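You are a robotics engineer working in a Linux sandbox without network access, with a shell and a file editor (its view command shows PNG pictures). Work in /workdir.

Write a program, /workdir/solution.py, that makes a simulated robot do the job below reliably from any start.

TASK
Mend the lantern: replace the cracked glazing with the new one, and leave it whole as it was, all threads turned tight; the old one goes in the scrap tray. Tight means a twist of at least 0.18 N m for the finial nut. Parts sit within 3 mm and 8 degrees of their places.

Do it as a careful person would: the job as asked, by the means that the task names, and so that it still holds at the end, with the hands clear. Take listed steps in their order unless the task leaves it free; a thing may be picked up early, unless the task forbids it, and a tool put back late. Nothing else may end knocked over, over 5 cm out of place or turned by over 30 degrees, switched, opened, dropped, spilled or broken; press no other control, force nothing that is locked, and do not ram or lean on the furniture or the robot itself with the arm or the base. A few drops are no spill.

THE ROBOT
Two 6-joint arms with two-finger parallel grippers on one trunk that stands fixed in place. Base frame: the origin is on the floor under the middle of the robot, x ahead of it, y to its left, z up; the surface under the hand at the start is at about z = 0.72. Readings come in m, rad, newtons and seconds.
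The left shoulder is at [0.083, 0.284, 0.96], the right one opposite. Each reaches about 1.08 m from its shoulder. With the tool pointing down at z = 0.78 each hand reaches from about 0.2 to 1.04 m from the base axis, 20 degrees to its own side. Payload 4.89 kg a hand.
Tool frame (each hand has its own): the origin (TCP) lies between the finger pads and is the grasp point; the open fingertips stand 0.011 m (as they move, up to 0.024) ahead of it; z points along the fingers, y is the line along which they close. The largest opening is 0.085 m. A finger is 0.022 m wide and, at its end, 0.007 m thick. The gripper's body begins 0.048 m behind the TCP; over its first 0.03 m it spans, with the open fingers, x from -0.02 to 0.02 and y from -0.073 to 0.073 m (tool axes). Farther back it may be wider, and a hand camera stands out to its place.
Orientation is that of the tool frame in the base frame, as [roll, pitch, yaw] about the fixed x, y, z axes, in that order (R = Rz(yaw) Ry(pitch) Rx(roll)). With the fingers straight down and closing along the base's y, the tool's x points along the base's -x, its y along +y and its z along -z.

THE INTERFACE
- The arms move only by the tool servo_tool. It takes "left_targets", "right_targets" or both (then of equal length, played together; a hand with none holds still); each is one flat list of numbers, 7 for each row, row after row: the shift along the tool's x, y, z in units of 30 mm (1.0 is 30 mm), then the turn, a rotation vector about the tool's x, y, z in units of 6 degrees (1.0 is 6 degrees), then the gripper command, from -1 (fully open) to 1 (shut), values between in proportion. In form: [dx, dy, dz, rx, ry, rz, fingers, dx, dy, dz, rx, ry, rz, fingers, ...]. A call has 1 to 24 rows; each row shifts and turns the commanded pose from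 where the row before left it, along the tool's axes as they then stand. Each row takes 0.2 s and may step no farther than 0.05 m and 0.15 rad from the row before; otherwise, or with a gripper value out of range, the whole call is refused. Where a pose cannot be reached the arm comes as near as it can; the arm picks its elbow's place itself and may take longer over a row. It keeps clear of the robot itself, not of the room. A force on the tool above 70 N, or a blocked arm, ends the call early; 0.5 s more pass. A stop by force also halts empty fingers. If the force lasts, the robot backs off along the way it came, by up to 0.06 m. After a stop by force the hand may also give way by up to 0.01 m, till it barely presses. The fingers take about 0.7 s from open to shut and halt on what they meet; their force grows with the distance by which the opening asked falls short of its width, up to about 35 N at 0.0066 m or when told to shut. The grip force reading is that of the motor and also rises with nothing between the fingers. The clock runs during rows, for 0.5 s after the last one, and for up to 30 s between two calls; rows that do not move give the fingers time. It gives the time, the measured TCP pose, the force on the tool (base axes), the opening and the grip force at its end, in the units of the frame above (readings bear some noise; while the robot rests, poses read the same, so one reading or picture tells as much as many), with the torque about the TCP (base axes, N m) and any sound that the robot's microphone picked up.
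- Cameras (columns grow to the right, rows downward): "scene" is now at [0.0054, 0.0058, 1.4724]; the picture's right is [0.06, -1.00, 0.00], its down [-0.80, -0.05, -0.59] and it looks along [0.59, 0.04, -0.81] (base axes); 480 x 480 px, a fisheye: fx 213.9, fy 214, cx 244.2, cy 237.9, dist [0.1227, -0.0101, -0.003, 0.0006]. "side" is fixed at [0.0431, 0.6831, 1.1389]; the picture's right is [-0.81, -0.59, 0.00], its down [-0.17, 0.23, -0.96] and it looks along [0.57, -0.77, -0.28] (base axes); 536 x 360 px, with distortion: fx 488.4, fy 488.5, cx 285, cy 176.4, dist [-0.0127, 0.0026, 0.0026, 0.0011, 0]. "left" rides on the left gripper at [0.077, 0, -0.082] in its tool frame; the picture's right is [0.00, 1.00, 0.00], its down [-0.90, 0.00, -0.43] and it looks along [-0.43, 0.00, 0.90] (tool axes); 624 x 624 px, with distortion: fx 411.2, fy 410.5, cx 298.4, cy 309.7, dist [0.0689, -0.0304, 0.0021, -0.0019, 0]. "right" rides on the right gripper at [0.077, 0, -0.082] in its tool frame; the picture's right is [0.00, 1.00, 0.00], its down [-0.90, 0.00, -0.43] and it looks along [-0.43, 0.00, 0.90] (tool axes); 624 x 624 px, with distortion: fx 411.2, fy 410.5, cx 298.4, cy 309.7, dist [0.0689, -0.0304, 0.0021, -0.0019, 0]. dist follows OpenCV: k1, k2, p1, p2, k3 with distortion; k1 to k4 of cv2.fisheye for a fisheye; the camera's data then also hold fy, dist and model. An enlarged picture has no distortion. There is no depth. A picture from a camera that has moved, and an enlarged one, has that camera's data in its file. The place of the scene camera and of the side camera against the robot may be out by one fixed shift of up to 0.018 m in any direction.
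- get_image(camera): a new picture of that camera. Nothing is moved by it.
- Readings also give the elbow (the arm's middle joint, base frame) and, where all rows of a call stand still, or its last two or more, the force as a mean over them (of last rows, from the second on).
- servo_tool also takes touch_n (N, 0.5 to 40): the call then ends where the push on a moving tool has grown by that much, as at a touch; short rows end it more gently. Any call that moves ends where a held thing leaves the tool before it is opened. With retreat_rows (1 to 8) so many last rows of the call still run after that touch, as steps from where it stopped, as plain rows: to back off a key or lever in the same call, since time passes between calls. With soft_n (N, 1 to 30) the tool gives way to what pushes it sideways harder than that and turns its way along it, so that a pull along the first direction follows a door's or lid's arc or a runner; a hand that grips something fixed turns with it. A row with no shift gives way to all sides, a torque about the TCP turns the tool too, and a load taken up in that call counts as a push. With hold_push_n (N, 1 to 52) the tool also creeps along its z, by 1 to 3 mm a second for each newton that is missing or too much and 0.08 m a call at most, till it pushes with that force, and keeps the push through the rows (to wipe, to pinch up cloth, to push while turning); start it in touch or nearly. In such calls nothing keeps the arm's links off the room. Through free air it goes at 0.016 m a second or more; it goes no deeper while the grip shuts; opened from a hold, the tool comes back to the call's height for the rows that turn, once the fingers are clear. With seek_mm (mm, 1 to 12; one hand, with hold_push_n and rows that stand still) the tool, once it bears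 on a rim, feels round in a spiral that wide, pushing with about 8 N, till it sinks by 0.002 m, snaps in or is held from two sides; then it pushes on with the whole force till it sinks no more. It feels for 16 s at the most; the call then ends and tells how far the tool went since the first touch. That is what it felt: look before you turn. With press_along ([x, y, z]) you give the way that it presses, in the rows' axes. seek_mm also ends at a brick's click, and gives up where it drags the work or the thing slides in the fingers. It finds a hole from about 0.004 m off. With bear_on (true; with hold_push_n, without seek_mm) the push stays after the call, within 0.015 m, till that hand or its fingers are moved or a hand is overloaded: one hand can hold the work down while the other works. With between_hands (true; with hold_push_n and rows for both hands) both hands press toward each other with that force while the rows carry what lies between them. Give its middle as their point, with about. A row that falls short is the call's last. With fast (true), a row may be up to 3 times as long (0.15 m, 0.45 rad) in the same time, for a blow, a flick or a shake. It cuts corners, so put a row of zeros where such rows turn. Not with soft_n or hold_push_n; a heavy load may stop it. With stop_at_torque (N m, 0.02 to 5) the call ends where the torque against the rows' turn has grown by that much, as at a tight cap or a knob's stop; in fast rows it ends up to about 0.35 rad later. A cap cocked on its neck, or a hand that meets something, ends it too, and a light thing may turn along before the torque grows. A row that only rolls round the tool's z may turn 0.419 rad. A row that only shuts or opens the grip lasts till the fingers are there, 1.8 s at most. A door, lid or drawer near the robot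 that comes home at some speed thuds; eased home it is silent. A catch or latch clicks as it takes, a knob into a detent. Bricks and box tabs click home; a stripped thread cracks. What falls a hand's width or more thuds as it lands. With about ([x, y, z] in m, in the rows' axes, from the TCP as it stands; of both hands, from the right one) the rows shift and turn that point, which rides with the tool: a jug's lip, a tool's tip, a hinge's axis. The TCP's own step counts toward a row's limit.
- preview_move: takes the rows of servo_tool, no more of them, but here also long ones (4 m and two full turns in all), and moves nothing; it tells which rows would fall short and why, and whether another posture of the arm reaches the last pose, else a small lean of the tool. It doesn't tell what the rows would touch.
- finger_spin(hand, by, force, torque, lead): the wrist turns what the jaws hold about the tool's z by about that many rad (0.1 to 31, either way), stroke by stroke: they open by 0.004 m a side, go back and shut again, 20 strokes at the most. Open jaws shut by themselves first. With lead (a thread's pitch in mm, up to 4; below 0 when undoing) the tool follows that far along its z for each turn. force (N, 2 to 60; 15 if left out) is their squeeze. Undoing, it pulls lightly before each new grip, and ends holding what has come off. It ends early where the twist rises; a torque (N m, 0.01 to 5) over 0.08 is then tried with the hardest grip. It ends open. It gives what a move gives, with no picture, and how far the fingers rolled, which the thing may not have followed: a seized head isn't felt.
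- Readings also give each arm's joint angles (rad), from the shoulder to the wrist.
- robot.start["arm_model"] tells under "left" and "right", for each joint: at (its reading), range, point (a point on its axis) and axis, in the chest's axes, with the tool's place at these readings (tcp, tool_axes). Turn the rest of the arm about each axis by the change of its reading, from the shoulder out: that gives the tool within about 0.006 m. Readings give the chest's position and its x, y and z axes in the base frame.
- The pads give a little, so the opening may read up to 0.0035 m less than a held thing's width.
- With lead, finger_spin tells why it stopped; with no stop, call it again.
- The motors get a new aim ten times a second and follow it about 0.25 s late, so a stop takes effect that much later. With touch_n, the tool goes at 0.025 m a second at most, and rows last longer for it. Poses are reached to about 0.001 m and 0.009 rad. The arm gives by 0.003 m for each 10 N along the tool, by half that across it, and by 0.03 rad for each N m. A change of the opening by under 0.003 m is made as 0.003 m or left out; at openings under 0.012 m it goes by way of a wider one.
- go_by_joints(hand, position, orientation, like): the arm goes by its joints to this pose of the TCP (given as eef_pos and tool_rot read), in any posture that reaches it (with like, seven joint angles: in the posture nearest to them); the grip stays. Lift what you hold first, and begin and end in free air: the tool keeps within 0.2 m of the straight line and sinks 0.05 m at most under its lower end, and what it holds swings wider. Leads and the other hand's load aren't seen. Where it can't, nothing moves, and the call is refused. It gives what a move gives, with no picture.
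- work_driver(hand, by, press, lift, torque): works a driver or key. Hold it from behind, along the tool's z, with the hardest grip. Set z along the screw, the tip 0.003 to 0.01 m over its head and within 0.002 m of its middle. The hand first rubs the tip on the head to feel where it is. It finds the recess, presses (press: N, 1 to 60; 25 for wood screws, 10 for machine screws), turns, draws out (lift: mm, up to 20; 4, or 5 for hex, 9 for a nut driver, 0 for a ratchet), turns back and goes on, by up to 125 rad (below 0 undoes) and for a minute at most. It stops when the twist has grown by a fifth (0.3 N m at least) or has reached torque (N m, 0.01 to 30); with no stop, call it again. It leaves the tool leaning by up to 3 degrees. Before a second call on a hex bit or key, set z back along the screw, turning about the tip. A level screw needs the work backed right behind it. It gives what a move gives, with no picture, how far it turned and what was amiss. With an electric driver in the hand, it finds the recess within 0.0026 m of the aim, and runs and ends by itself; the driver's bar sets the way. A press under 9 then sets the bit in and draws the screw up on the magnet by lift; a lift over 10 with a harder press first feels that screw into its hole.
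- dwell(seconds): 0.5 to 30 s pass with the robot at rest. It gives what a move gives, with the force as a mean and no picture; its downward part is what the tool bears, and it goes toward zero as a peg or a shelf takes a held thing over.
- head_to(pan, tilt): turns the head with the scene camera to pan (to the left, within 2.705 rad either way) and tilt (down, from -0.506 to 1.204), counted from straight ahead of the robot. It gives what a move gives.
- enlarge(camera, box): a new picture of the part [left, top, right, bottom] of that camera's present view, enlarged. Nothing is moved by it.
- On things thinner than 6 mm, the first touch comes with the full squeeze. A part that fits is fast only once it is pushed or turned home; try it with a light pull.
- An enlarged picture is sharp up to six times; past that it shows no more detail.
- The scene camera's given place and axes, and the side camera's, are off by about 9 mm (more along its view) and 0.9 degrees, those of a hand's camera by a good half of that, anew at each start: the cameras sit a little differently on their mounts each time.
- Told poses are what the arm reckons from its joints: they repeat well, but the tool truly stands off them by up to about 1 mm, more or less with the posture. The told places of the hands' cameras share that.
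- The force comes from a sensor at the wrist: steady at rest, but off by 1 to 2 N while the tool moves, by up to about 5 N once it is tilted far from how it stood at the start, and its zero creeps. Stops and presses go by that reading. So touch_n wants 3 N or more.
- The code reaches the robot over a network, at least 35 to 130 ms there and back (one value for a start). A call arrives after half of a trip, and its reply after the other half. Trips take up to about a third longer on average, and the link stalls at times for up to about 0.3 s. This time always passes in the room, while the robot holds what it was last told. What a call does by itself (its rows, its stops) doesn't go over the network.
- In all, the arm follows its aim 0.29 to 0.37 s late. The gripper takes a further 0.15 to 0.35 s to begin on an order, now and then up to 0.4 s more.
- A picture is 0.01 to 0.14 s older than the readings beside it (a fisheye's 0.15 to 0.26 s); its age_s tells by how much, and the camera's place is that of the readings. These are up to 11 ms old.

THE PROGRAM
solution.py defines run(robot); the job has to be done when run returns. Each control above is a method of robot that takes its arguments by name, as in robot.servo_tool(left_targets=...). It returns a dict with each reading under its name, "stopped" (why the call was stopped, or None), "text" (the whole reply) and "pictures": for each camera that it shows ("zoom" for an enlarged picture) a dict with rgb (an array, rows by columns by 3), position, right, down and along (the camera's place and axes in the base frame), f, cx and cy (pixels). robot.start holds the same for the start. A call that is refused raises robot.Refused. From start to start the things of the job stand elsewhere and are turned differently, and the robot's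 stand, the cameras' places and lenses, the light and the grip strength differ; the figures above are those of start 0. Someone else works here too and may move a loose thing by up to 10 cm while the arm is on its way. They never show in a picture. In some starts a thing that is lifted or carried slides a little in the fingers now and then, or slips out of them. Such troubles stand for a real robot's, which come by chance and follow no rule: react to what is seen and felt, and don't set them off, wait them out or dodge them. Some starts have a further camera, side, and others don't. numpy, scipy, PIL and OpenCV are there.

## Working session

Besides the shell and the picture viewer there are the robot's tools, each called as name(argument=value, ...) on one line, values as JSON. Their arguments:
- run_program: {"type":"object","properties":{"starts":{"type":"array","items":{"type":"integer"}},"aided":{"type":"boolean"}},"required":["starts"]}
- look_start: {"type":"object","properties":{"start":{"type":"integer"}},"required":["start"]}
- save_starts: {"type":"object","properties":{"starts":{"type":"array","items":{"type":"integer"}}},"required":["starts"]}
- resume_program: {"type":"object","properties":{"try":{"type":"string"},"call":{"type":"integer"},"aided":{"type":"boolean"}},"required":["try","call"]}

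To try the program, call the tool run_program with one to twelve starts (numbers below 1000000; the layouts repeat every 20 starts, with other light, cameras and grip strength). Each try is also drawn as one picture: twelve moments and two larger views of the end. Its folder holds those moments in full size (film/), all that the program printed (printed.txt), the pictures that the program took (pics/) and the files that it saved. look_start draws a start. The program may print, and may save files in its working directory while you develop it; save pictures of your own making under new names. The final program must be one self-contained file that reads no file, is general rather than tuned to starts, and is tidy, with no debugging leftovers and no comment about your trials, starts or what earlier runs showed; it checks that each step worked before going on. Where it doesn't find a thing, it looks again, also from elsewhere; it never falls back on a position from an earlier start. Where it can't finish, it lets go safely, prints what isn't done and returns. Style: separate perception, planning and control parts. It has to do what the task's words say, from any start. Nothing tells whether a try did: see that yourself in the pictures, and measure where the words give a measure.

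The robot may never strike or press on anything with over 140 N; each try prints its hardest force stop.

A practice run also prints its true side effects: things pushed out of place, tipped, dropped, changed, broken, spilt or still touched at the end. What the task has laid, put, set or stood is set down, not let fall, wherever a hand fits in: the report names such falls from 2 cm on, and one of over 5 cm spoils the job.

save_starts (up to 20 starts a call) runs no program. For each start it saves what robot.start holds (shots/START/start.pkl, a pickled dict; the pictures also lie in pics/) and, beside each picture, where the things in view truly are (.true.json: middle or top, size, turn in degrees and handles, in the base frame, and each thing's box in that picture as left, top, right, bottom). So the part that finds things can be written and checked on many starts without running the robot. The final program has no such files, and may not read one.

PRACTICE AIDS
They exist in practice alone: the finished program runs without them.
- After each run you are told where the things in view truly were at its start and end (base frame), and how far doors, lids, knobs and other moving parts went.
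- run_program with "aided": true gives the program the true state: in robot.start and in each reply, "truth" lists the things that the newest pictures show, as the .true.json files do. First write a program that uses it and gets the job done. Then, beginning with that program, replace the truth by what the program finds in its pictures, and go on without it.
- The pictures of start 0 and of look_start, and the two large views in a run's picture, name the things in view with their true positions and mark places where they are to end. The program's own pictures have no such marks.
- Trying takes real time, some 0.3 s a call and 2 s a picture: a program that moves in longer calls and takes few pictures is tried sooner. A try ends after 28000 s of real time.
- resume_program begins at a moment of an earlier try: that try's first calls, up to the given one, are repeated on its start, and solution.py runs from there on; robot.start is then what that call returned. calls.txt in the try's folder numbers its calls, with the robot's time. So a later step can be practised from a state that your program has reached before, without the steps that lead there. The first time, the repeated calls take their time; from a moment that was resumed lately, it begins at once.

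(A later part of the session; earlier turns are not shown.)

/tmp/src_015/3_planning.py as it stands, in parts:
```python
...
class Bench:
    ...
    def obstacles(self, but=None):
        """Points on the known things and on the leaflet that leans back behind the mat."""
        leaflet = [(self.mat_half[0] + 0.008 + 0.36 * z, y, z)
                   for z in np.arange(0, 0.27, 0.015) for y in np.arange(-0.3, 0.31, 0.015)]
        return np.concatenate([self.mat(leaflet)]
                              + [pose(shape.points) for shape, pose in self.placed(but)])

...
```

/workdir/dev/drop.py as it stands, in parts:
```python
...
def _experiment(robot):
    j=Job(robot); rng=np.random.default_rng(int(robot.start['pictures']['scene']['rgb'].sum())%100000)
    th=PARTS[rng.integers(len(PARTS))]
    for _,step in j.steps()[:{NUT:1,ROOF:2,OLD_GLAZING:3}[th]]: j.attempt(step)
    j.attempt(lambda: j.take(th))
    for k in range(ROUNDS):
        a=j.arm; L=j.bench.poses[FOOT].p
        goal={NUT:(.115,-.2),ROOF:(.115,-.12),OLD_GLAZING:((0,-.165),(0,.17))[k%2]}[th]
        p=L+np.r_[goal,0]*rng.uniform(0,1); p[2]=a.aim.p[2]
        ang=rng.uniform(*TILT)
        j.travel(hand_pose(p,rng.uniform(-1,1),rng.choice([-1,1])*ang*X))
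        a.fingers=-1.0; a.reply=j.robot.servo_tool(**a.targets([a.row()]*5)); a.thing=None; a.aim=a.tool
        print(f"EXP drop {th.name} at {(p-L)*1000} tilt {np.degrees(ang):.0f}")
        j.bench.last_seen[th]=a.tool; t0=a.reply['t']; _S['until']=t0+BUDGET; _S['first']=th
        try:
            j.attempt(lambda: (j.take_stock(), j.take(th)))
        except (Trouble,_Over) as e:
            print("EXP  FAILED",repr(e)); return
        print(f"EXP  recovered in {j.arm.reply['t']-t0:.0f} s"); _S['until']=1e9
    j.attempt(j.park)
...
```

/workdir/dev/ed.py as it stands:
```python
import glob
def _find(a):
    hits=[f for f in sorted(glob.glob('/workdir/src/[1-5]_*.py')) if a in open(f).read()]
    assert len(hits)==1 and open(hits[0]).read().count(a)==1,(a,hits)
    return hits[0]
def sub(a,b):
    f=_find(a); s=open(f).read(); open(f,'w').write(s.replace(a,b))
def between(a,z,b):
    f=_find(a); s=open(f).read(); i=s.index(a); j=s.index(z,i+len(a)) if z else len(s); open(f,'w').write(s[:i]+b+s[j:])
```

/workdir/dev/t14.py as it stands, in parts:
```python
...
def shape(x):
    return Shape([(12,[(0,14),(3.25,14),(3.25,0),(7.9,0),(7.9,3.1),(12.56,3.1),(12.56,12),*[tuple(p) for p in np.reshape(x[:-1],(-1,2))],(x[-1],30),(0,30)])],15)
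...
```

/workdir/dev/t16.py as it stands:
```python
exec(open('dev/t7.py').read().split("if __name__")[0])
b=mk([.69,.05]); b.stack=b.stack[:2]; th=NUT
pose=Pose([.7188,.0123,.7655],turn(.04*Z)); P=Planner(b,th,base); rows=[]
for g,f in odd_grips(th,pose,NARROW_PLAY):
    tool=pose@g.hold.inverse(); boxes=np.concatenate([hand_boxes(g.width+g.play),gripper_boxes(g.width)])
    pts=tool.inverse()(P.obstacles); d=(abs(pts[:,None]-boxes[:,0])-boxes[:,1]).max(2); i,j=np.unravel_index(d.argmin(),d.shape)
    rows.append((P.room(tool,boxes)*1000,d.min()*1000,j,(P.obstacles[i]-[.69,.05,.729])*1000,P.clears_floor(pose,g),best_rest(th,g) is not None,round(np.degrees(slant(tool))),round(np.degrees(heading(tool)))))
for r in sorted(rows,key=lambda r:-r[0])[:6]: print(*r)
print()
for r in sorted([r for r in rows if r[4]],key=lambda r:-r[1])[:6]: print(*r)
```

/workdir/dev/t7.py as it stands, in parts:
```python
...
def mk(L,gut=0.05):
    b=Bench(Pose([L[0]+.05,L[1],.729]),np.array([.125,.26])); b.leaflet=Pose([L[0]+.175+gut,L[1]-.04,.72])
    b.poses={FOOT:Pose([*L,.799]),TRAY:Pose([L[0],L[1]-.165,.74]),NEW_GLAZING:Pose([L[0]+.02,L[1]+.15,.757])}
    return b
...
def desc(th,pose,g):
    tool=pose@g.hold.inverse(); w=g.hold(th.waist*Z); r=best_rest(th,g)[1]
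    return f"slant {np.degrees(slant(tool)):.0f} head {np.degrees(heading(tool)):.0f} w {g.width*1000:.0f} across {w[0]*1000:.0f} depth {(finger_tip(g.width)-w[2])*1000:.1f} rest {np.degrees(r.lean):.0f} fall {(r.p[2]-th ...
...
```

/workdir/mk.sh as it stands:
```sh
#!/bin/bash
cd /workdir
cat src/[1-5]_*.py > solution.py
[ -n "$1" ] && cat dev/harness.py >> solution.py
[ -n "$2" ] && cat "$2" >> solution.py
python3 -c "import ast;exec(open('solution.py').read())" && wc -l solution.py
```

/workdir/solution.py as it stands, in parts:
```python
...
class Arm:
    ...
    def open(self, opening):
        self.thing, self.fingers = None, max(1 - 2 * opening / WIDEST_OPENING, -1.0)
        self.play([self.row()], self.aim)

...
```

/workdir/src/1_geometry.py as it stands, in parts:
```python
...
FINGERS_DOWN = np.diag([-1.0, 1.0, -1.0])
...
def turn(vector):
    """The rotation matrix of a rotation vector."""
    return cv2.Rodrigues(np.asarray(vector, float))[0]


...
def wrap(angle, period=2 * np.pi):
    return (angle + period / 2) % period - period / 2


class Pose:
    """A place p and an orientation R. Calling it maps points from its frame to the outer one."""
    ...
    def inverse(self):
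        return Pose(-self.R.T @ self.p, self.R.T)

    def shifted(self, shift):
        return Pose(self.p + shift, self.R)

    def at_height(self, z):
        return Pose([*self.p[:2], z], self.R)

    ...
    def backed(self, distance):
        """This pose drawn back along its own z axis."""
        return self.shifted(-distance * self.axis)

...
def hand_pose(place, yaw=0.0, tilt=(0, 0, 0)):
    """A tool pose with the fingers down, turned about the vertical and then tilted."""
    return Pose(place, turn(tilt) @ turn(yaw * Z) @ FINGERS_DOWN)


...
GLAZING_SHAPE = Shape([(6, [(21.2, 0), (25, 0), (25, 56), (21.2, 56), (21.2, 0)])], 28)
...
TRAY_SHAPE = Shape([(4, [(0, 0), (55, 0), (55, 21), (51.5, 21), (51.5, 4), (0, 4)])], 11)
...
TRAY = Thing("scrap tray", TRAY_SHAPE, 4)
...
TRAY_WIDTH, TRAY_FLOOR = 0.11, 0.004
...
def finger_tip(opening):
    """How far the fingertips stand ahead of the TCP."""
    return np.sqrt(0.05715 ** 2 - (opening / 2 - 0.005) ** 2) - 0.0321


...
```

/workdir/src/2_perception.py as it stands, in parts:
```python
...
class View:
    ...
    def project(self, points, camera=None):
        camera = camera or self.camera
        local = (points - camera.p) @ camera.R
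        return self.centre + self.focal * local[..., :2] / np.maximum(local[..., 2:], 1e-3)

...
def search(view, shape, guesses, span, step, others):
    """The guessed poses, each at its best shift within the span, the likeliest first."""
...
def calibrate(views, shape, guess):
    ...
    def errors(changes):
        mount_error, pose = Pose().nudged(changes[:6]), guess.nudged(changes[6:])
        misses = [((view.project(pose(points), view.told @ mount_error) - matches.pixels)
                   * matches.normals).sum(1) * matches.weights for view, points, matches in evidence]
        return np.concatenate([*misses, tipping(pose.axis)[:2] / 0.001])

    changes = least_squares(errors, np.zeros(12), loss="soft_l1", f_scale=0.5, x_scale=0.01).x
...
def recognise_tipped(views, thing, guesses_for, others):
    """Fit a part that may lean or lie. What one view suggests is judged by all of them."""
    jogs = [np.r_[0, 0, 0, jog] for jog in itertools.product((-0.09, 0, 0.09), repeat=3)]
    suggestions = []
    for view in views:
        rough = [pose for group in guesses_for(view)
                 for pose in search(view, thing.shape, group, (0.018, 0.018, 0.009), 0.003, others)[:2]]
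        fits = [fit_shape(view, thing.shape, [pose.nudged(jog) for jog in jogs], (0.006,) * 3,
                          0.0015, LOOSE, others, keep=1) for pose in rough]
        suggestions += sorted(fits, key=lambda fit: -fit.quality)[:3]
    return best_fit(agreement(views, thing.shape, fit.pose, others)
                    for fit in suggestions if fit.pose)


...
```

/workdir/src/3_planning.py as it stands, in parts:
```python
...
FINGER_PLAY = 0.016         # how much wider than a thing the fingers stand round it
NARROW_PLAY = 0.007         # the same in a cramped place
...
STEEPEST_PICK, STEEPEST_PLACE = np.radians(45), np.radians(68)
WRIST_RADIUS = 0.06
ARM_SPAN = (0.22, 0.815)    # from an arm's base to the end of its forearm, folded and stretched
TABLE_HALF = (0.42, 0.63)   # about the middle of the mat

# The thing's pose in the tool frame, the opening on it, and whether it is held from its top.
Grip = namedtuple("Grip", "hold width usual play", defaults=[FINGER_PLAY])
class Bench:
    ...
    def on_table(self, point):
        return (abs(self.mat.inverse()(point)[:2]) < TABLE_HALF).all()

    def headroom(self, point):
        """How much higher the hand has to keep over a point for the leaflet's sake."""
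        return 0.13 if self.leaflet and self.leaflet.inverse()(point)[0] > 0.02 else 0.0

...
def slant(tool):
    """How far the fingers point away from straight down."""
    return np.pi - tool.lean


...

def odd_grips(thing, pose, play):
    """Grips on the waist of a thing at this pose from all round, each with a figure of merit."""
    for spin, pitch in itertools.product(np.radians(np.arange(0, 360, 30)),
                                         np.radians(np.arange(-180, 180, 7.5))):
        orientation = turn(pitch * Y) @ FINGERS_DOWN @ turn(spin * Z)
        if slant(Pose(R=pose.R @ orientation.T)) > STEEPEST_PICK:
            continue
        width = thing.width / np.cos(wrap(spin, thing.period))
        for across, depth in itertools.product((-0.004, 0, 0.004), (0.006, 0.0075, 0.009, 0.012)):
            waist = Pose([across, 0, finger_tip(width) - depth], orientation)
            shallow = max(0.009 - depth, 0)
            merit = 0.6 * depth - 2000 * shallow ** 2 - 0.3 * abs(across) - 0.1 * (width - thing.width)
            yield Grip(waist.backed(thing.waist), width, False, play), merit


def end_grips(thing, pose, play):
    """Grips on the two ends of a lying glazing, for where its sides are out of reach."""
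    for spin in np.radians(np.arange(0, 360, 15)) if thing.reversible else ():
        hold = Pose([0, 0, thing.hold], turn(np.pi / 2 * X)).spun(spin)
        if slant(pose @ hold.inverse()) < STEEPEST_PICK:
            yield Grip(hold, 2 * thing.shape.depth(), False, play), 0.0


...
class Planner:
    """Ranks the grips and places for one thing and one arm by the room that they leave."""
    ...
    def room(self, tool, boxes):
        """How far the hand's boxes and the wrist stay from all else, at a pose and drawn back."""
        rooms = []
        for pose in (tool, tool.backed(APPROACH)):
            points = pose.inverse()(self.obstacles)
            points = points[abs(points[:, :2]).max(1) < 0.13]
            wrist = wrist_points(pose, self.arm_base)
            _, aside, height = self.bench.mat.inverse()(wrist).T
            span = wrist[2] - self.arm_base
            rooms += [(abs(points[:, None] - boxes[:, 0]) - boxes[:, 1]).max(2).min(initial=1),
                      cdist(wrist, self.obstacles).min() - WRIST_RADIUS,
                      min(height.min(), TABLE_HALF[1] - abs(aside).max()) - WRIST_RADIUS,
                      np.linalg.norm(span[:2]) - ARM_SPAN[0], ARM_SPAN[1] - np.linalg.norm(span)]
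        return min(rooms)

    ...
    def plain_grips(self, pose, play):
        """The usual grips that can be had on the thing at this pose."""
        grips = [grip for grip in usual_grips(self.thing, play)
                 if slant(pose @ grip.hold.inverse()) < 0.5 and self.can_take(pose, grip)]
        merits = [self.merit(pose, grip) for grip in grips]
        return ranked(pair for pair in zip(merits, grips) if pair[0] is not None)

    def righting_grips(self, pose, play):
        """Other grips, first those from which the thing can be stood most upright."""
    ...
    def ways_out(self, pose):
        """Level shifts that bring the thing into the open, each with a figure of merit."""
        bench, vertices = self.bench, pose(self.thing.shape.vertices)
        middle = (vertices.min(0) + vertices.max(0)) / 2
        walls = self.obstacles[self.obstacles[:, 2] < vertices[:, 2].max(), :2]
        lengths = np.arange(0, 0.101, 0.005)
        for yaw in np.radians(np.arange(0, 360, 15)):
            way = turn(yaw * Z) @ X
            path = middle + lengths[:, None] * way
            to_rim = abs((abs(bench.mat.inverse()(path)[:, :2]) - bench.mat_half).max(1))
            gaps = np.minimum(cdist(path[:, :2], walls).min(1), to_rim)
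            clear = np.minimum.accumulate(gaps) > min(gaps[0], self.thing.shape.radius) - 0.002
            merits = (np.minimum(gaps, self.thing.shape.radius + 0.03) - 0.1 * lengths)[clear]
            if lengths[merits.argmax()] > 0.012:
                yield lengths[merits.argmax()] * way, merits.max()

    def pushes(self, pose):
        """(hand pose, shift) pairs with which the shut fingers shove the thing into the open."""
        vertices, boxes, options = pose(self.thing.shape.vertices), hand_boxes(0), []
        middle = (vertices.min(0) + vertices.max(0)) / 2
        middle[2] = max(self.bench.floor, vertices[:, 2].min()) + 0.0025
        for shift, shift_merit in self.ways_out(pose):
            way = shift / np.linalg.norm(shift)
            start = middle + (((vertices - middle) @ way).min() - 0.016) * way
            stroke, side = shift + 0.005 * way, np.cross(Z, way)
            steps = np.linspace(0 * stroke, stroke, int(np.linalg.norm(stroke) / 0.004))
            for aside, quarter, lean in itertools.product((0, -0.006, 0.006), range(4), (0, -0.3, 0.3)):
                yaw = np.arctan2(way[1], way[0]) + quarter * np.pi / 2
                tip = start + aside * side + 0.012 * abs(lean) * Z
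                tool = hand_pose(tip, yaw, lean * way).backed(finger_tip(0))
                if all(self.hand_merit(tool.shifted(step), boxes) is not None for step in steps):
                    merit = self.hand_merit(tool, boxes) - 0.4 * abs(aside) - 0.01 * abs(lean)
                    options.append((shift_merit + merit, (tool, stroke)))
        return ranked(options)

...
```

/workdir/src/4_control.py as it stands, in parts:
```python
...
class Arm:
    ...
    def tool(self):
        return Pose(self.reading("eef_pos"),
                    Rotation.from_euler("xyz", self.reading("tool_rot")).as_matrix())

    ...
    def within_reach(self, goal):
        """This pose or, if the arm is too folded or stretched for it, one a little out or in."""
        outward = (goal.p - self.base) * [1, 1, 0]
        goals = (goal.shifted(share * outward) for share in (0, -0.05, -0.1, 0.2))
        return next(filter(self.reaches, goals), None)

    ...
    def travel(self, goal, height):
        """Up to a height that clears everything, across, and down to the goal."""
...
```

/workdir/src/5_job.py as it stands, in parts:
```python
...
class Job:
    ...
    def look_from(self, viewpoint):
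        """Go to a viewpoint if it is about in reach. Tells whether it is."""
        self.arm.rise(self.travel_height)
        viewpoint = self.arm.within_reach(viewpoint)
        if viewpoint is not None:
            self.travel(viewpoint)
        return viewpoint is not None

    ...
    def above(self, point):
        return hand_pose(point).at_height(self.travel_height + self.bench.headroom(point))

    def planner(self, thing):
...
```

```bash
cd /workdir && python3 - <<'E'
import sys; sys.path.insert(0,'/workdir/dev')
from ed import *
between('def odd_grips(thing, pose, play):','def end_grips','''def odd_grips(thing, pose, play):
    """Grips on the waist of a thing at this pose from all round, each with a figure of merit."""
    depths = [0.006, 0.0075, 0.009, 0.012] + [0.003, 0.0045] * int(pose.lean < 0.3)
    for spin, pitch in itertools.product(np.radians(np.arange(0, 360, 30)),
                                         np.radians(np.arange(-180, 180, 7.5))):
        orientation = turn(pitch * Y) @ FINGERS_DOWN @ turn(spin * Z)
        if slant(Pose(R=pose.R @ orientation.T)) > STEEPEST_PICK:
            continue
        width = thing.width / np.cos(wrap(spin, thing.period))
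        for across, depth in itertools.product((-0.004, 0, 0.004), depths):
            waist = Pose([across, 0, finger_tip(width) - depth], orientation)
            firmness = 0.6 * depth - 2000 * max(0.009 - depth, 0) ** 2
            merit = firmness - 0.3 * abs(across) - 0.1 * (width - thing.width)
            yield Grip(waist.backed(thing.waist), width, False, play), merit


''')
sub('''        walls = self.obstacles[self.obstacles[:, 2] < vertices[:, 2].max(), :2]
''','''        heights = self.obstacles[:, 2]
        beside = (heights > vertices[:, 2].min() + 0.002) & (heights < vertices[:, 2].max())
        walls = self.obstacles[beside, :2]
''')
sub('''TABLE_HALF = (0.42, 0.63)   # about the middle of the mat
''','''TABLE_HALF = np.array([0.4, 0.63])      # about the middle of the mat; walls stand beyond it
''')
sub('''            _, aside, height = self.bench.mat.inverse()(wrist).T
''','''            ahead, aside, height = self.bench.mat.inverse()(wrist).T
            to_walls = TABLE_HALF - [ahead.max(), abs(aside).max()]
''')
sub('''min(height.min(), TABLE_HALF[1] - abs(aside).max()) - WRIST_RADIUS,''','''min(*height, *to_walls) - WRIST_RADIUS,''')
sub('''        return (abs(self.mat.inverse()(point)[:2]) < TABLE_HALF).all()
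''','''        return (abs(self.mat.inverse()(point)[:2]) < TABLE_HALF + 0.02).all()

    def off_walls(self, tool):
        """This hand pose, moved in as far as the walls call for."""
        local, limits = self.mat.inverse()(tool.p), TABLE_HALF - (0.12, 0.2)
        return Pose(self.mat([*np.clip(local[:2], -limits, limits), local[2]]), tool.R)
''')
sub('''        viewpoint = self.arm.within_reach(viewpoint)
''','''        viewpoint = self.arm.within_reach(self.bench.off_walls(viewpoint))
''')
sub('''        return hand_pose(point).at_height(self.travel_height + self.bench.headroom(point))
''','''        height = self.travel_height + self.bench.headroom(point)
        return self.bench.off_walls(hand_pose(point).at_height(height))
''')
sub("for share in (0, -0.05, -0.1, 0.2))","for share in (0, -0.05, -0.1, -0.2, 0.2))")
E
cat >> dev/t16.py <<'E'
for L in ([.69,.05],[.49,-.1],[.59,0]):
  b=mk(L); b.stack=b.stack[:2]; P=Planner(b,th,base); res=[]
  for off in ((28,-38),(42,0),(-42,5),(0,42),(-36,36),(38,38),(-30,-38)):
    for lean in (0,122):
        R=turn(off[0]*Z)@turn(np.radians(lean)*X); pose=Pose([L[0]+off[0]/1000,L[1]+off[1]/1000,.749+th.shape.depth(R)],R)
        gs=P.plain_grips(pose,NARROW_PLAY) or P.righting_grips(pose,NARROW_PLAY)
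        res.append('grip%.0f'%np.degrees(slant(pose@gs[0].hold.inverse())) if gs else 'push' if P.pushes(pose) else 'NONE')
  print(L,*res)
b=mk([.69,.05]); b.stack=b.stack[:2]; P=Planner(b,th,base)
R=turn(np.radians(-37)*Z)@turn(np.pi/2*X); pose=Pose([1.021,-.43,.733],R); gs=P.righting_grips(pose,FINGER_PLAY); print(len(gs),gs and desc(th,pose,gs[0]))
E
python3 dev/t16.py | tail -4
```

```text
[0.69, 0.05] grip15 grip20 grip15 grip20 grip15 grip13 grip15 grip20 grip15 grip13 grip8 grip28 grip8 grip28
[0.49, -0.1] grip15 grip20 grip15 grip20 grip15 grip13 grip15 grip20 grip15 grip13 grip8 grip28 grip8 grip28
[0.59, 0] grip15 grip20 grip15 grip20 grip15 grip13 grip15 grip20 grip15 grip13 grip8 grip28 grip8 grip28
0 []
```

```bash
cd /workdir && ./mk.sh && awk 'length>100{print FILENAME":"FNR": "$0}' src/*.py; python3 -m pyflakes solution.py 2>&1 | head; python3 - <<'E'
import re,ast
s=open('/workdir/solution.py').read()
names={n.name for n in ast.walk(ast.parse(s)) if isinstance(n,(ast.FunctionDef,ast.ClassDef))}|set(re.findall(r'\b[A-Z][A-Z_]{2,}\b',s))
print([n for n in names if len(re.findall(r'\b'+n+r'\b',s))<2])
E
```

```text
1702 solution.py
src/2_perception.py:162:             trust = matches.weights / (1 + ((errors - slopes @ change) / (0.3 * reach)) ** 2) ** 2 / 4
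src/2_perception.py:194:                    * matches.normals).sum(1) * matches.weights for view, points, matches in evidence]
src/2_perception.py:216:     return Pose([*corners.mean(0), height], turn(yaw * Z)), np.linalg.norm([ahead, aside], axis=1) / 2
src/2_perception.py:298:                  for pose in search(view, thing.shape, group, (0.018, 0.018, 0.009), 0.003, others)[:2]]
src/3_planning.py:37:         """The TCP height at which the hand, empty or holding a thing so, passes over the lantern."""
src/3_planning.py:50:         return self.poses[TRAY].shifted((TRAY_FLOOR + GLAZING_SHAPE.depth() - TRAY_SHAPE.depth()) * Z)
src/3_planning.py:125:     """A pose without a fit's noise: plumb if it is nearly so, and a lying nut on one of its flats."""
src/3_planning.py:308:             for aside, quarter, lean in itertools.product((0, -0.006, 0.006), range(4), (0, -0.3, 0.3)):
src/4_control.py:17:         self.base = np.add(robot.start["chest position"], robot.start["arm_model"][side]["point"][0])
src/4_control.py:53:         count = max(np.linalg.norm(way[:3]) / step, (abs(way[3]) + np.linalg.norm(way[4:])) / turn_step)
python3.13: No module named pyflakes
['BORDER_REPLICATE', 'RETR_EXTERNAL', '__call__', '__matmul__', 'MORPH_CLOSE', 'run', 'INTER_AREA', 'CHAIN_APPROX_SIMPLE']
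```

```bash
cd /workdir && python3 - <<'E'
import sys; sys.path.insert(0,'/workdir/dev')
from ed import *
sub('''            trust = matches.weights / (1 + ((errors - slopes @ change) / (0.3 * reach)) ** 2) ** 2 / 4
''','''            misses = (errors - slopes @ change) / (0.3 * reach)
            trust = matches.weights / (2 + 2 * misses ** 2) ** 2
''')
sub('''        misses = [((view.project(pose(points), view.told @ mount_error) - matches.pixels)
                   * matches.normals).sum(1) * matches.weights for view, points, matches in evidence]
''','''        misses = [((view.project(pose(points), view.told @ mount_error) - matches.pixels)
                   * matches.normals).sum(1) * matches.weights
                  for view, points, matches in evidence]
''')
sub('''    return Pose([*corners.mean(0), height], turn(yaw * Z)), np.linalg.norm([ahead, aside], axis=1) / 2
''','''    half_size = np.linalg.norm([ahead, aside], axis=1) / 2
    return Pose([*corners.mean(0), height], turn(yaw * Z)), half_size
''')
sub('''    suggestions = []
    for view in views:
        rough = [pose for group in guesses_for(view)
                 for pose in search(view, thing.shape, group, (0.018, 0.018, 0.009), 0.003, others)[:2]]
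''','''    span, suggestions = (0.018, 0.018, 0.009), []
    for view in views:
        rough = [pose for group in guesses_for(view)
                 for pose in search(view, thing.shape, group, span, 0.003, others)[:2]]
''')
sub("The TCP height at which the hand, empty or holding a thing so, passes over the lantern.","The TCP height at which the hand, empty or holding a thing so, clears the lantern.")
sub('''        return self.poses[TRAY].shifted((TRAY_FLOOR + GLAZING_SHAPE.depth() - TRAY_SHAPE.depth()) * Z)
''','''        height = TRAY_FLOOR + GLAZING_SHAPE.depth() - TRAY_SHAPE.depth()
        return self.poses[TRAY].shifted(height * Z)
''')
sub("A pose without a fit's noise: plumb if it is nearly so, and a lying nut on one of its flats.","A pose without a fit's noise: plumb if it is nearly so, and a lying nut on a flat.")
sub('''            for aside, quarter, lean in itertools.product((0, -0.006, 0.006), range(4), (0, -0.3, 0.3)):
''','''            for aside, quarter, lean in postures:
''')
sub('''        middle[2] = max(self.bench.floor, vertices[:, 2].min()) + 0.0025
''','''        middle[2] = max(self.bench.floor, vertices[:, 2].min()) + 0.0025
        postures = list(itertools.product((0, -0.006, 0.006), range(4), (0, -0.3, 0.3)))
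''')
sub('''        self.base = np.add(robot.start["chest position"], robot.start["arm_model"][side]["point"][0])
''','''        self.base = np.add(self.reply["chest position"], self.reply["arm_model"][side]["point"][0])
''')
sub('''        count = max(np.linalg.norm(way[:3]) / step, (abs(way[3]) + np.linalg.norm(way[4:])) / turn_step)
''','''        angle = abs(way[3]) + np.linalg.norm(way[4:])
        count = max(np.linalg.norm(way[:3]) / step, angle / turn_step)
''')
s=open('/workdir/dev/drop.py').read()
s=s.replace("        j.travel(hand_pose(p,rng.uniform(-1,1),rng.choice([-1,1])*ang*X))\n","        goal=hand_pose(p,rng.uniform(-1,1),rng.choice([-1,1])*ang*X)\n        try: j.travel(goal)\n        except Dropped: print('EXP  real slip')\n")
open('/workdir/dev/drop.py','w').write(s)
E
./mk.sh dev && awk 'length>100{print FILENAME":"FNR}' src/*.py
```

```text
1784 solution.py
```

run_program(starts=[300,301,302,303,304,305,306,307,308,309,310,311], aided=true)

```text
start 300: the program ran to its end; ended at 617 s after 477 calls; force stops 0; side effects: none; picture: runs/023_start300/film.png
truly, at the start (base frame, m): new glazing middle [0.504, 0.278, 0.757], turned 34.0 degrees; lantern roof middle [0.49, 0.05, 0.846], turned -90.0 degrees; finial nut middle [0.49, 0.05, 0.874], turned -90.0 degrees; cracked glazing middle [0.49, 0.05, 0.811], turned -90.0 degrees; lantern scrap top [0.49, -0.115, 0.733], turned -90.0 degrees; scrap tray middle [0.49, -0.115, 0.74], turned -90.0 degrees; lantern foot middle [0.49, 0.05, 0.799], turned -90.0 degrees; stern lantern leaflet middle [0.818, 0.104, 0.853], turned -86.0 degrees; stern lantern board middle [0.54, 0.05, 0.724], turned -90.0 degrees
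truly, at the end (base frame, m): new glazing middle [0.49, 0.051, 0.811], turned 30.0 degrees; lantern roof middle [0.49, 0.051, 0.846], turned -90.0 degrees; finial nut middle [0.49, 0.051, 0.874], turned 20.0 degrees; cracked glazing middle [0.487, -0.145, 0.761], turned -67.0 degrees; lantern scrap top [0.486, -0.146, 0.733], turned -67.0 degrees
Trouble: the finial nut slipped out of the fingers.
The lantern is mended; its nut stood a twist of 0.34 N m.

start 301: the program ran to its end; ended at 646 s after 505 calls; force stops 0; side effects: none; picture: runs/023_start301/film.png
truly, at the start (base frame, m): new glazing middle [0.601, 0.081, 0.757], turned -21.0 degrees; lantern roof middle [0.59, -0.05, 0.846], turned -90.0 degrees; finial nut middle [0.59, -0.05, 0.874], turned -90.0 degrees; cracked glazing middle [0.59, -0.05, 0.811], turned -90.0 degrees; lantern scrap top [0.59, -0.215, 0.733], turned -90.0 degrees; scrap tray middle [0.59, -0.215, 0.74], turned -90.0 degrees; lantern foot middle [0.59, -0.05, 0.799], turned -90.0 degrees; stern lantern board middle [0.64, -0.05, 0.724], turned -90.0 degrees
truly, at the end (base frame, m): new glazing middle [0.589, -0.051, 0.811], turned 30.0 degrees; lantern roof middle [0.589, -0.051, 0.846], turned -90.0 degrees; finial nut middle [0.589, -0.051, 0.874], turned -9.0 degrees; cracked glazing middle [0.591, -0.215, 0.761], turned -90.0 degrees; lantern scrap top [0.59, -0.215, 0.733], turned -90.0 degrees
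Trouble: the roof slipped out of the fingers.
The lantern is mended; its nut stood a twist of 0.34 N m.

start 302: the program ran to its end; ended at 691 s after 514 calls; force stops 0; side effects: none; picture: runs/023_start302/film.png
truly, at the start (base frame, m): new glazing middle [0.662, 0.174, 0.757], turned 166.0 degrees; lantern roof middle [0.64, -0.05, 0.846], turned -90.0 degrees; finial nut middle [0.64, -0.05, 0.874], turned -90.0 degrees; cracked glazing middle [0.64, -0.05, 0.811], turned -90.0 degrees; lantern scrap top [0.64, -0.215, 0.733], turned -90.0 degrees; scrap tray middle [0.64, -0.215, 0.74], turned -90.0 degrees; lantern foot middle [0.64, -0.05, 0.799], turned -90.0 degrees; stern lantern board middle [0.69, -0.05, 0.724], turned -90.0 degrees
truly, at the end (base frame, m): new glazing middle [0.641, -0.05, 0.811], turned 150.0 degrees; lantern roof middle [0.641, -0.05, 0.846], turned -90.0 degrees; finial nut middle [0.641, -0.05, 0.874], turned -10.0 degrees; cracked glazing middle [0.643, -0.216, 0.761], turned -90.0 degrees; lantern scrap top [0.64, -0.215, 0.733], turned -90.0 degrees
Trouble: the finial nut slipped out of the fingers.
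The lantern is mended; its nut stood a twist of 0.34 N m.

start 303: the program ran to its end; ended at 817 s after 616 calls; force stops 0; side effects: none; picture: runs/023_start303/film.png
truly, at the start (base frame, m): new glazing middle [0.555, 0.016, 0.757], turned 178.0 degrees; lantern roof middle [0.54, -0.1, 0.846], turned -90.0 degrees; finial nut middle [0.54, -0.1, 0.874], turned -90.0 degrees; cracked glazing middle [0.54, -0.1, 0.811], turned -90.0 degrees; lantern scrap top [0.54, -0.265, 0.733], turned -90.0 degrees; scrap tray middle [0.54, -0.265, 0.74], turned -90.0 degrees; lantern foot middle [0.54, -0.1, 0.799], turned -90.0 degrees; stern lantern board middle [0.59, -0.1, 0.724], turned -90.0 degrees
truly, at the end (base frame, m): new glazing middle [0.539, -0.098, 0.811], turned 150.0 degrees; lantern roof middle [0.539, -0.098, 0.846], turned -90.0 degrees; finial nut middle [0.539, -0.099, 0.874], turned -10.0 degrees; cracked glazing middle [0.541, -0.265, 0.761], turned -90.0 degrees; lantern scrap top [0.54, -0.264, 0.733], turned -90.0 degrees; scrap tray middle [0.54, -0.264, 0.74], turned -90.0 degrees
Trouble: the finial nut slipped out of the fingers.
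Trouble: the roof slipped out of the fingers.
Trouble: the roof slipped out of the fingers.
The lantern is mended; its nut stood a twist of 0.32 N m.

start 304: the program ran to its end; ended at 1202 s after 832 calls; force stops 0; side effects: none; picture: runs/023_start304/film.png
truly, at the start (base frame, m): new glazing middle [0.627, 0.238, 0.757], turned -107.0 degrees; lantern roof middle [0.64, 0.05, 0.846], turned -90.0 degrees; finial nut middle [0.64, 0.05, 0.874], turned -90.0 degrees; cracked glazing middle [0.64, 0.05, 0.811], turned -90.0 degrees; lantern scrap top [0.64, -0.115, 0.733], turned -90.0 degrees; scrap tray middle [0.64, -0.115, 0.74], turned -90.0 degrees; lantern foot middle [0.64, 0.05, 0.799], turned -90.0 degrees; stern lantern board middle [0.69, 0.05, 0.724], turned -90.0 degrees
truly, at the end (base frame, m): new glazing middle [0.64, 0.051, 0.811], turned -90.0 degrees; lantern roof middle [0.64, 0.051, 0.846], turned -90.0 degrees; finial nut middle [0.64, 0.051, 0.874], turned 81.0 degrees; cracked glazing middle [0.641, -0.115, 0.761], turned -90.0 degrees; lantern scrap top [0.64, -0.115, 0.733], turned -90.0 degrees
Trouble: the finial nut slipped out of the fingers.
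Trouble: the finial nut is not to be found.
Trouble: the finial nut slipped out of the fingers.
The lantern is mended; its nut stood a twist of 0.32 N m.

start 305: the program ran to its end; ended at 876 s after 673 calls; force stops 0; side effects: none; picture: runs/023_start305/film.png
truly, at the start (base frame, m): new glazing middle [0.689, 0.259, 0.757], turned 131.0 degrees; lantern roof middle [0.69, 0.05, 0.846], turned -90.0 degrees; finial nut middle [0.69, 0.05, 0.874], turned -90.0 degrees; cracked glazing middle [0.69, 0.05, 0.811], turned -90.0 degrees; lantern scrap top [0.69, -0.115, 0.733], turned -90.0 degrees; scrap tray middle [0.69, -0.115, 0.74], turned -90.0 degrees; lantern foot middle [0.69, 0.05, 0.799], turned -90.0 degrees
truly, at the end (base frame, m): new glazing middle [0.69, 0.051, 0.811], turned -90.0 degrees; lantern roof middle [0.69, 0.052, 0.846], turned -90.0 degrees; finial nut middle [0.689, 0.051, 0.874], turned 50.0 degrees; cracked glazing middle [0.692, -0.114, 0.761], turned -90.0 degrees; lantern scrap top [0.69, -0.114, 0.733], turned -90.0 degrees
Trouble: the finial nut slipped out of the fingers.
Trouble: the new glazing does not show between the fingers.
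Trouble: the new glazing slipped out of the fingers.
The lantern is mended; its nut stood a twist of 0.34 N m.

start 306: the program ran to its end; ended at 573 s after 440 calls; force stops 0; side effects: none; picture: runs/023_start306/film.png
truly, at the start (base frame, m): new glazing middle [0.692, 0.25, 0.757], turned 126.0 degrees; lantern roof middle [0.69, 0.05, 0.846], turned -90.0 degrees; finial nut middle [0.69, 0.05, 0.874], turned -90.0 degrees; cracked glazing middle [0.69, 0.05, 0.811], turned -90.0 degrees; lantern scrap top [0.69, -0.115, 0.733], turned -90.0 degrees; scrap tray middle [0.69, -0.115, 0.74], turned -90.0 degrees; lantern foot middle [0.69, 0.05, 0.799], turned -90.0 degrees
truly, at the end (base frame, m): new glazing middle [0.691, 0.05, 0.811], turned 150.0 degrees; lantern roof middle [0.691, 0.05, 0.846], turned -90.0 degrees; finial nut middle [0.691, 0.05, 0.874], turned -7.0 degrees; cracked glazing middle [0.691, -0.115, 0.761], turned -90.0 degrees; lantern scrap top [0.69, -0.115, 0.733], turned -90.0 degrees
The lantern is mended; its nut stood a twist of 0.31 N m.

start 307: the program ran to its end; ended at 537 s after 400 calls; force stops 0; side effects: none; picture: runs/023_start307/film.png
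truly, at the start (base frame, m): new glazing middle [0.523, 0.047, 0.757], turned 160.0 degrees; lantern roof middle [0.49, -0.1, 0.846], turned -90.0 degrees; finial nut middle [0.49, -0.1, 0.874], turned -90.0 degrees; cracked glazing middle [0.49, -0.1, 0.811], turned -90.0 degrees; lantern scrap top [0.49, -0.265, 0.733], turned -90.0 degrees; scrap tray middle [0.49, -0.265, 0.74], turned -90.0 degrees; stern lantern leaflet middle [0.808, -0.024, 0.853], turned -91.0 degrees; lantern foot middle [0.49, -0.1, 0.799], turned -90.0 degrees; stern lantern board middle [0.54, -0.1, 0.724], turned -90.0 degrees
truly, at the end (base frame, m): new glazing middle [0.49, -0.098, 0.811], turned 149.0 degrees; lantern roof middle [0.49, -0.098, 0.846], turned -91.0 degrees; finial nut middle [0.491, -0.098, 0.874], turned -12.0 degrees; cracked glazing middle [0.491, -0.264, 0.761], turned -90.0 degrees; lantern scrap top [0.49, -0.263, 0.733], turned -90.0 degrees; scrap tray middle [0.49, -0.263, 0.74], turned -90.0 degrees
The lantern is mended; its nut stood a twist of 0.35 N m.

start 308: the program ran to its end; ended at 512 s after 407 calls; force stops 0; side effects: none; picture: runs/023_start308/film.png
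truly, at the start (base frame, m): new glazing middle [0.589, 0.135, 0.757], turned -23.0 degrees; lantern roof middle [0.64, -0.1, 0.846], turned -90.0 degrees; finial nut middle [0.64, -0.1, 0.874], turned -90.0 degrees; cracked glazing middle [0.64, -0.1, 0.811], turned -90.0 degrees; lantern scrap top [0.64, -0.265, 0.733], turned -90.0 degrees; scrap tray middle [0.64, -0.265, 0.74], turned -90.0 degrees; lantern foot middle [0.64, -0.1, 0.799], turned -90.0 degrees
truly, at the end (base frame, m): new glazing middle [0.641, -0.099, 0.811], turned -30.0 degrees; lantern roof middle [0.641, -0.099, 0.846], turned -90.0 degrees; finial nut middle [0.64, -0.099, 0.874], turned -11.0 degrees; cracked glazing middle [0.641, -0.264, 0.761], turned -90.0 degrees; lantern scrap top [0.64, -0.265, 0.733], turned -90.0 degrees
The lantern is mended; its nut stood a twist of 0.33 N m.

start 309: the program ran to its end; ended at 535 s after 408 calls; force stops 0; side effects: none; picture: runs/023_start309/film.png
truly, at the start (base frame, m): new glazing middle [0.524, 0.158, 0.757], turned -118.0 degrees; lantern roof middle [0.49, 0.05, 0.846], turned -90.0 degrees; finial nut middle [0.49, 0.05, 0.874], turned -90.0 degrees; cracked glazing middle [0.49, 0.05, 0.811], turned -90.0 degrees; lantern scrap top [0.49, -0.115, 0.733], turned -90.0 degrees; scrap tray middle [0.49, -0.115, 0.74], turned -90.0 degrees; stern lantern leaflet middle [0.803, 0.023, 0.853], turned -86.0 degrees; lantern foot middle [0.49, 0.05, 0.799], turned -90.0 degrees; stern lantern board middle [0.54, 0.05, 0.724], turned -90.0 degrees
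truly, at the end (base frame, m): new glazing middle [0.49, 0.048, 0.811], turned -150.0 degrees; lantern roof middle [0.49, 0.048, 0.846], turned -90.0 degrees; finial nut middle [0.49, 0.048, 0.874], turned -55.0 degrees; cracked glazing middle [0.491, -0.115, 0.761], turned -90.0 degrees; lantern scrap top [0.49, -0.116, 0.733], turned -90.0 degrees
The lantern is mended; its nut stood a twist of 0.32 N m.

start 310: the program ran to its end; ended at 514 s after 398 calls; force stops 0; side effects: none; picture: runs/023_start310/film.png
truly, at the start (base frame, m): new glazing middle [0.425, 0.118, 0.757], turned -143.0 degrees; lantern roof middle [0.49, -0.05, 0.846], turned -90.0 degrees; finial nut middle [0.49, -0.05, 0.874], turned -90.0 degrees; cracked glazing middle [0.49, -0.05, 0.811], turned -90.0 degrees; lantern scrap top [0.49, -0.215, 0.733], turned -90.0 degrees; scrap tray middle [0.49, -0.215, 0.74], turned -90.0 degrees; stern lantern leaflet middle [0.795, -0.093, 0.853], turned -95.0 degrees; lantern foot middle [0.49, -0.05, 0.799], turned -90.0 degrees; stern lantern board middle [0.54, -0.05, 0.724], turned -90.0 degrees
truly, at the end (base frame, m): new glazing middle [0.489, -0.051, 0.811], turned -150.0 degrees; lantern roof middle [0.489, -0.051, 0.846], turned -90.0 degrees; finial nut middle [0.49, -0.051, 0.874], turned -7.0 degrees; cracked glazing middle [0.492, -0.215, 0.761], turned -90.0 degrees; lantern scrap top [0.49, -0.216, 0.733], turned -90.0 degrees; scrap tray middle [0.49, -0.216, 0.74], turned -90.0 degrees
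The lantern is mended; its nut stood a twist of 0.31 N m.

start 311: the program ran to its end; ended at 571 s after 446 calls; force stops 0; side effects: none; picture: runs/023_start311/film.png
truly, at the start (base frame, m): new glazing middle [0.685, 0.216, 0.757], turned -136.0 degrees; lantern roof middle [0.64, 0.05, 0.846], turned -90.0 degrees; finial nut middle [0.64, 0.05, 0.874], turned -90.0 degrees; cracked glazing middle [0.64, 0.05, 0.811], turned -90.0 degrees; lantern scrap top [0.64, -0.115, 0.733], turned -90.0 degrees; scrap tray middle [0.64, -0.115, 0.74], turned -90.0 degrees
truly, at the end (base frame, m): new glazing middle [0.639, 0.05, 0.811], turned -150.0 degrees; lantern roof middle [0.639, 0.05, 0.846], turned -90.0 degrees; finial nut middle [0.639, 0.05, 0.874], turned -10.0 degrees; cracked glazing middle [0.641, -0.116, 0.761], turned -90.0 degrees; lantern scrap top [0.64, -0.115, 0.733], turned -90.0 degrees
The lantern is mended; its nut stood a twist of 0.34 N m.
```

```bash
cd /workdir && for s in 300 301 302 303 304 305; do echo == $s; grep -E -B3 "^Trouble.*(slipped|does not show)" runs/023_start$s/out.txt | grep -v "^--" | sed -e 's/; the commanded.*//' | cut -c1-175; done; echo; grep -E "tipped|scan finial|see finial.*None|^grip fin|^carry fin|Trouble" runs/023_start304/out.txt | cut -c1-170
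```

```text
== 300
p18 c131 hold finial nut [pick<put_aside] q0.91 [ 0.7 -0.4 12.3] lean 0.1 at [490.7  50.4 903.1] err [0.7 0.4 0.1] tilt 0
carry finial nut to [ 361.2 -187.2  734.6] lean 0.0 yaw 0.2 slant 0 axis [ 0.  0. -1.] of 1084
   c135 t175.8 move<travel<travel [0.4695, 0.0115, 0.9156] F[0.2, 0.0, 0.2] T-0.01 w0.0 stopped in row 5 (right hand): the held thing left the tool
Trouble: the finial nut slipped out of the fingers.
== 301
p63 c301 see roof [approach<close_in] q0.75 [701.   52.6 742. ] lean 0.1 yaw -179.8 err [ 0.  -0.4  0. ] tilt 0
p64 c303 see roof [approach<close_in] q0.70 [701.   52.5 741.8] lean 0.4 yaw -179.7 err [-0.  -0.5 -0.2] tilt 0
   c307 t362.6 move<rise<pick [0.6996, 0.0531, 0.9095] F[0.8, 0.4, 0.4] T-0.01 w0.0448 stopped in row 7 (right hand): the held thing left the tool
Trouble: the roof slipped out of the fingers.
== 302
p18 c131 hold finial nut [pick<put_aside] q0.93 [ 0.1 -0.5 12.1] lean 0.1 at [640.  -49.9 904.2] err [0.  0.1 0.2] tilt 0
carry finial nut to [ 492.3 -308.3  735.4] lean 0.0 yaw -0.0 slant 0 axis [ 0. -0. -1.] of 1065
   c135 t185.3 move<travel<travel [0.5032, -0.2903, 0.9146] F[0.0, 0.0, 0.2] T0.01 w0.0 stopped in row 20 (right hand): the held thing left the tool
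Trouble: the finial nut slipped out of the fingers.
== 303
   c103 t131.3 strain<comes_free<undo [0.539, -0.0996, 0.8915] F[0.2, 0.0, -9.4] T0.01 w0.0252  
   c113 t148.3 strain<comes_free<undo [0.5392, -0.0997, 0.8927] F[0.6, 0.4, -8.8] T0.03 w0.0252  
   c125 t169.0 probe<pick<put_aside [0.5393, -0.0993, 0.9189] F[-1.8, -0.7, 5.3] T0.0 w0.0 stopped in row 5 (right hand): the held thing left the tool
Trouble: the finial nut slipped out of the fingers.
p75 c362 see roof [approach<close_in] q0.76 [646.4  53.3 742.5] lean 0.1 yaw -1.7 err [0.4 0.3 0.5] tilt 0
p76 c364 see roof [approach<close_in] q0.77 [646.3  53.4 741.9] lean 0.1 yaw -1.7 err [ 0.3  0.4 -0.1] tilt 0
   c366 t466.1 probe<pick<take [0.6467, 0.0527, 0.781] F[0.2, 0.4, -0.2] T0.0 w0.0432 stopped in row 8 (right hand): the held thing left the tool
Trouble: the roof slipped out of the fingers.
p87 c414 see roof [approach<close_in] q0.75 [640.1  49.6 742.1] lean 0.1 yaw -2.0 err [0.1 0.6 0.1] tilt 0
p88 c416 see roof [approach<close_in] q0.76 [640.   49.6 742. ] lean 0.1 yaw -2.0 err [ 0.   0.6 -0. ] tilt 0
   c418 t544.6 probe<pick<take [0.639, 0.0499, 0.7851] F[0.0, 0.7, -0.3] T-0.01 w0.0332 stopped in row 8 (right hand): the held thing left the tool
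Trouble: the roof slipped out of the fingers.
== 304
p18 c120 hold finial nut [pick<put_aside] q0.95 [ 0.4 -0.6 11.8] lean 0.1 at [640.   50.3 903.7] err [0.  0.3 0.7] tilt 0
carry finial nut to [ 490.7 -208.1  734.8] lean 0.0 yaw -0.0 slant 0 axis [ 0.  0. -1.] of 931
   c125 t175.3 move<set_down<park [0.4911, -0.2086, 0.8066] F[-0.2, 0.8, 0.5] T0.01 w0.0 stopped in row 7 (right hand): the held thing left the tool
Trouble: the finial nut slipped out of the fingers.
p148 c600 hold finial nut [pick<take] q0.90 [ 0.2  0.5 11.7] lean 0.2 at [ 418.9 -217.7  902.5] err [-0.1  0.3 -0.5] tilt 0
carry finial nut to [639.9  50.6 873.9] lean 0.2 yaw -0.0 slant 0 axis [ 0. -0. -1.] of 12
   c604 t878.5 move<travel<travel [0.5028, -0.1165, 0.9135] F[-0.6, 0.7, 0.5] T0.01 w0.0 stopped in row 6 (right hand): the held thing left the tool
Trouble: the finial nut slipped out of the fingers.
== 305
p18 c126 hold finial nut [pick<put_aside] q0.94 [ 0.6 -0.8 13.6] lean 0.3 at [690.7  50.5 904.1] err [0.7 0.5 0.1] tilt 1
carry finial nut to [ 541.9 -208.5  735.4] lean 0.0 yaw -0.0 slant 0 axis [ 0. -0. -1.] of 864
   c131 t171.7 move<set_down<park [0.5421, -0.2078, 0.8403] F[0.2, -0.2, 0.2] T0.0 w0.0 stopped in row 5 (right hand): the held thing left the tool
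Trouble: the finial nut slipped out of the fingers.
carry new glazing to [689.2  51.3 809.9] lean 0.0 yaw 60.3 slant 0 axis [-0.  0. -1.] of 6
p79 c385 see lantern [still_there<hover_over] q0.82 [689.   51.3 797.8] lean 0.0 yaw 0.3 err [-1.   1.3 -1.2] tilt 0
p80 c386 hold new glazing [seat<put_on] q0.43 None
Trouble: the new glazing does not show between the fingers.
carry new glazing to [682.1 251.4 757.4] lean 0.0 yaw 60.0 slant 0 axis [ 0.  0. -1.] of 1128
   c391 t493.2 move<travel<travel [0.6852, 0.1626, 0.9477] F[0.4, -0.1, 0.2] T-0.01 w0.0255 stopped in row 6 (left hand): the held thing left the tool
Trouble: the new glazing slipped out of the fingers.

grip finial nut right usual True play 16 slant 0 head -0 w 25 across 0 depth 5 rest 0 room 2.5
carry finial nut to [ 490.7 -208.1  734.8] lean 0.0 yaw -0.0 slant 0 axis [ 0.  0. -1.] of 931
Trouble: the finial nut slipped out of the fingers.
p27 tipped finial nut views 3 q0.23 [ 509.1 -145.4  735.3] lean 31.5 yaw 20.4 err [ 3.1 -0.4  5.3] tilt 122 cpu 33
p30 tipped finial nut views 3 q0.24 [643.6  74.2 860.3] lean 35.4 yaw 22.0 err [137.6 219.2 130.3] tilt 122 cpu 19
p33 tipped finial nut views 3 q0.00 [640.7  49.5 755. ] lean 65.2 yaw 15.0 err [134.7 194.5  25. ] tilt 122 cpu 4
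p33 c184 scan finial nut q0.00 None  cpu 57.3
p35 c189 scan finial nut q0.24 None  cpu 0.7
p40 tipped finial nut views 3 q0.25 [ 507.4 -148.9  730.6] lean 69.2 yaw -6.8 err [ 1.4 -3.9  0.6] tilt 122 cpu 33
p40 c206 scan finial nut q0.25 None  cpu 34.1
p41 c212 scan finial nut q0.00 None  cpu 0.1
p43 c217 scan finial nut q0.26 None  cpu 0.6
p45 c222 scan finial nut q0.33 None  cpu 0.5
p47 c227 scan finial nut q0.26 None  cpu 0.7
Trouble: the finial nut is not to be found.
p56 tipped finial nut views 3 q0.21 [ 513.1 -150.1  731. ] lean 137.8 yaw 19.3 err [ 7.1 -5.1  1. ] tilt 122 cpu 30
p59 tipped finial nut views 3 q0.25 [640.   54.8 932.8] lean 25.7 yaw 3.1 err [134.  199.8 202.8] tilt 122 cpu 17
p62 tipped finial nut views 3 q0.00 [636.   49.4 755. ] lean 65.2 yaw 15.0 err [130.  194.4  25. ] tilt 122 cpu 3
p62 c282 scan finial nut q0.00 None  cpu 51.7
p64 c287 scan finial nut q0.26 None  cpu 0.6
p69 tipped finial nut views 3 q0.87 [ 505.9 -144.6  729.8] lean 121.5 yaw -171.5 err [-0.1  0.4 -0.2] tilt 122 cpu 29
p69 c304 scan finial nut q0.87 [ 505.9 -144.6  729.8] lean 121.5 yaw -171.5 err [-0.1  0.4 -0.2] tilt 122 cpu 29.6
grip finial nut right usual False play 16 slant 16 head -5 w 25 across 0 depth 9 rest 45 room 45.9
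carry finial nut to [ 490.7 -208.1  743. ] lean 45.0 yaw -0.0 slant 61 axis [-0.8  0.2 -0.5] of 238
p76 c333 see finial nut [still_there<let_go] q0.11 None 
p82 tipped finial nut views 3 q0.91 [ 508.5 -208.7  734.6] lean 0.1 yaw 1.6 err [-0.5  0.3 -0.4] tilt 0 cpu 30
p82 c353 scan finial nut q0.91 [ 508.5 -208.7  734.6] lean 0.1 yaw 1.6 err [-0.5  0.3 -0.4] tilt 0 cpu 30.6
grip finial nut right usual True play 16 slant 0 head 1 w 25 across 0 depth 5 rest 0 room 53.1
p134 c546 see finial nut [approach<close_in] q0.00 None 
p137 c560 see finial nut [still_there<take_stock] q0.00 None 
p144 tipped finial nut views 3 q0.91 [ 420.  -218.1  735.2] lean 0.1 yaw 1.3 err [-0.  -0.1  0.2] tilt 0 cpu 29
p144 c582 scan finial nut q0.91 [ 420.  -218.1  735.2] lean 0.1 yaw 1.3 err [-0.  -0.1  0.2] tilt 0 cpu 30.1
grip finial nut right usual True play 16 slant 0 head 1 w 25 across 0 depth 5 rest 0 room 70.0
carry finial nut to [639.9  50.6 873.9] lean 0.2 yaw -0.0 slant 0 axis [ 0. -0. -1.] of 12
Trouble: the finial nut slipped out of the fingers.
p157 tipped finial nut views 3 q0.87 [ 520.1 -284.5  729.9] lean 121.7 yaw -162.2 err [-0.9  0.5 -0.1] tilt 122 cpu 29
p157 c638 scan finial nut q0.87 [ 520.1 -284.5  729.9] lean 121.7 yaw -162.2 err [-0.9  0.5 -0.1] tilt 122 cpu 30.0
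grip finial nut right usual False play 16 slant 39 head 11 w 25 across -4 depth 9 rest 45 room 44.1
carry finial nut to [630.9 231.8 743.2] lean 90.0 yaw 30.0 slant 14 axis [-0.1  0.2 -1. ] of 1112
grip finial nut left usual False play 16 slant 37 head 0 w 25 across -4 depth 9 rest 45 room 55.0
carry finial nut to [630.9 251.8 746.1] lean 45.0 yaw 30.0 slant 8 axis [ 0.1  0.  -1. ] of 1263
p171 c702 see finial nut [still_there<let_go] q0.12 None 
p173 c709 scan finial nut q0.91 [609.4 249.8 747.8] lean 0.2 yaw 30.8 err [-2.6  0.8  3.8] tilt 0 cpu 0.4
grip finial nut left usual True play 16 slant 0 head 1 w 25 across 0 depth 5 rest 0 room 169.2
carry finial nut to [639.9  50.5 873.7] lean 0.2 yaw 29.9 slant 0 axis [-0. -0. -1.] of 12
grip finial nut right usual True play 16 slant 0 head 0 w 25 across 0 depth 5 rest 0 room 8.1
```

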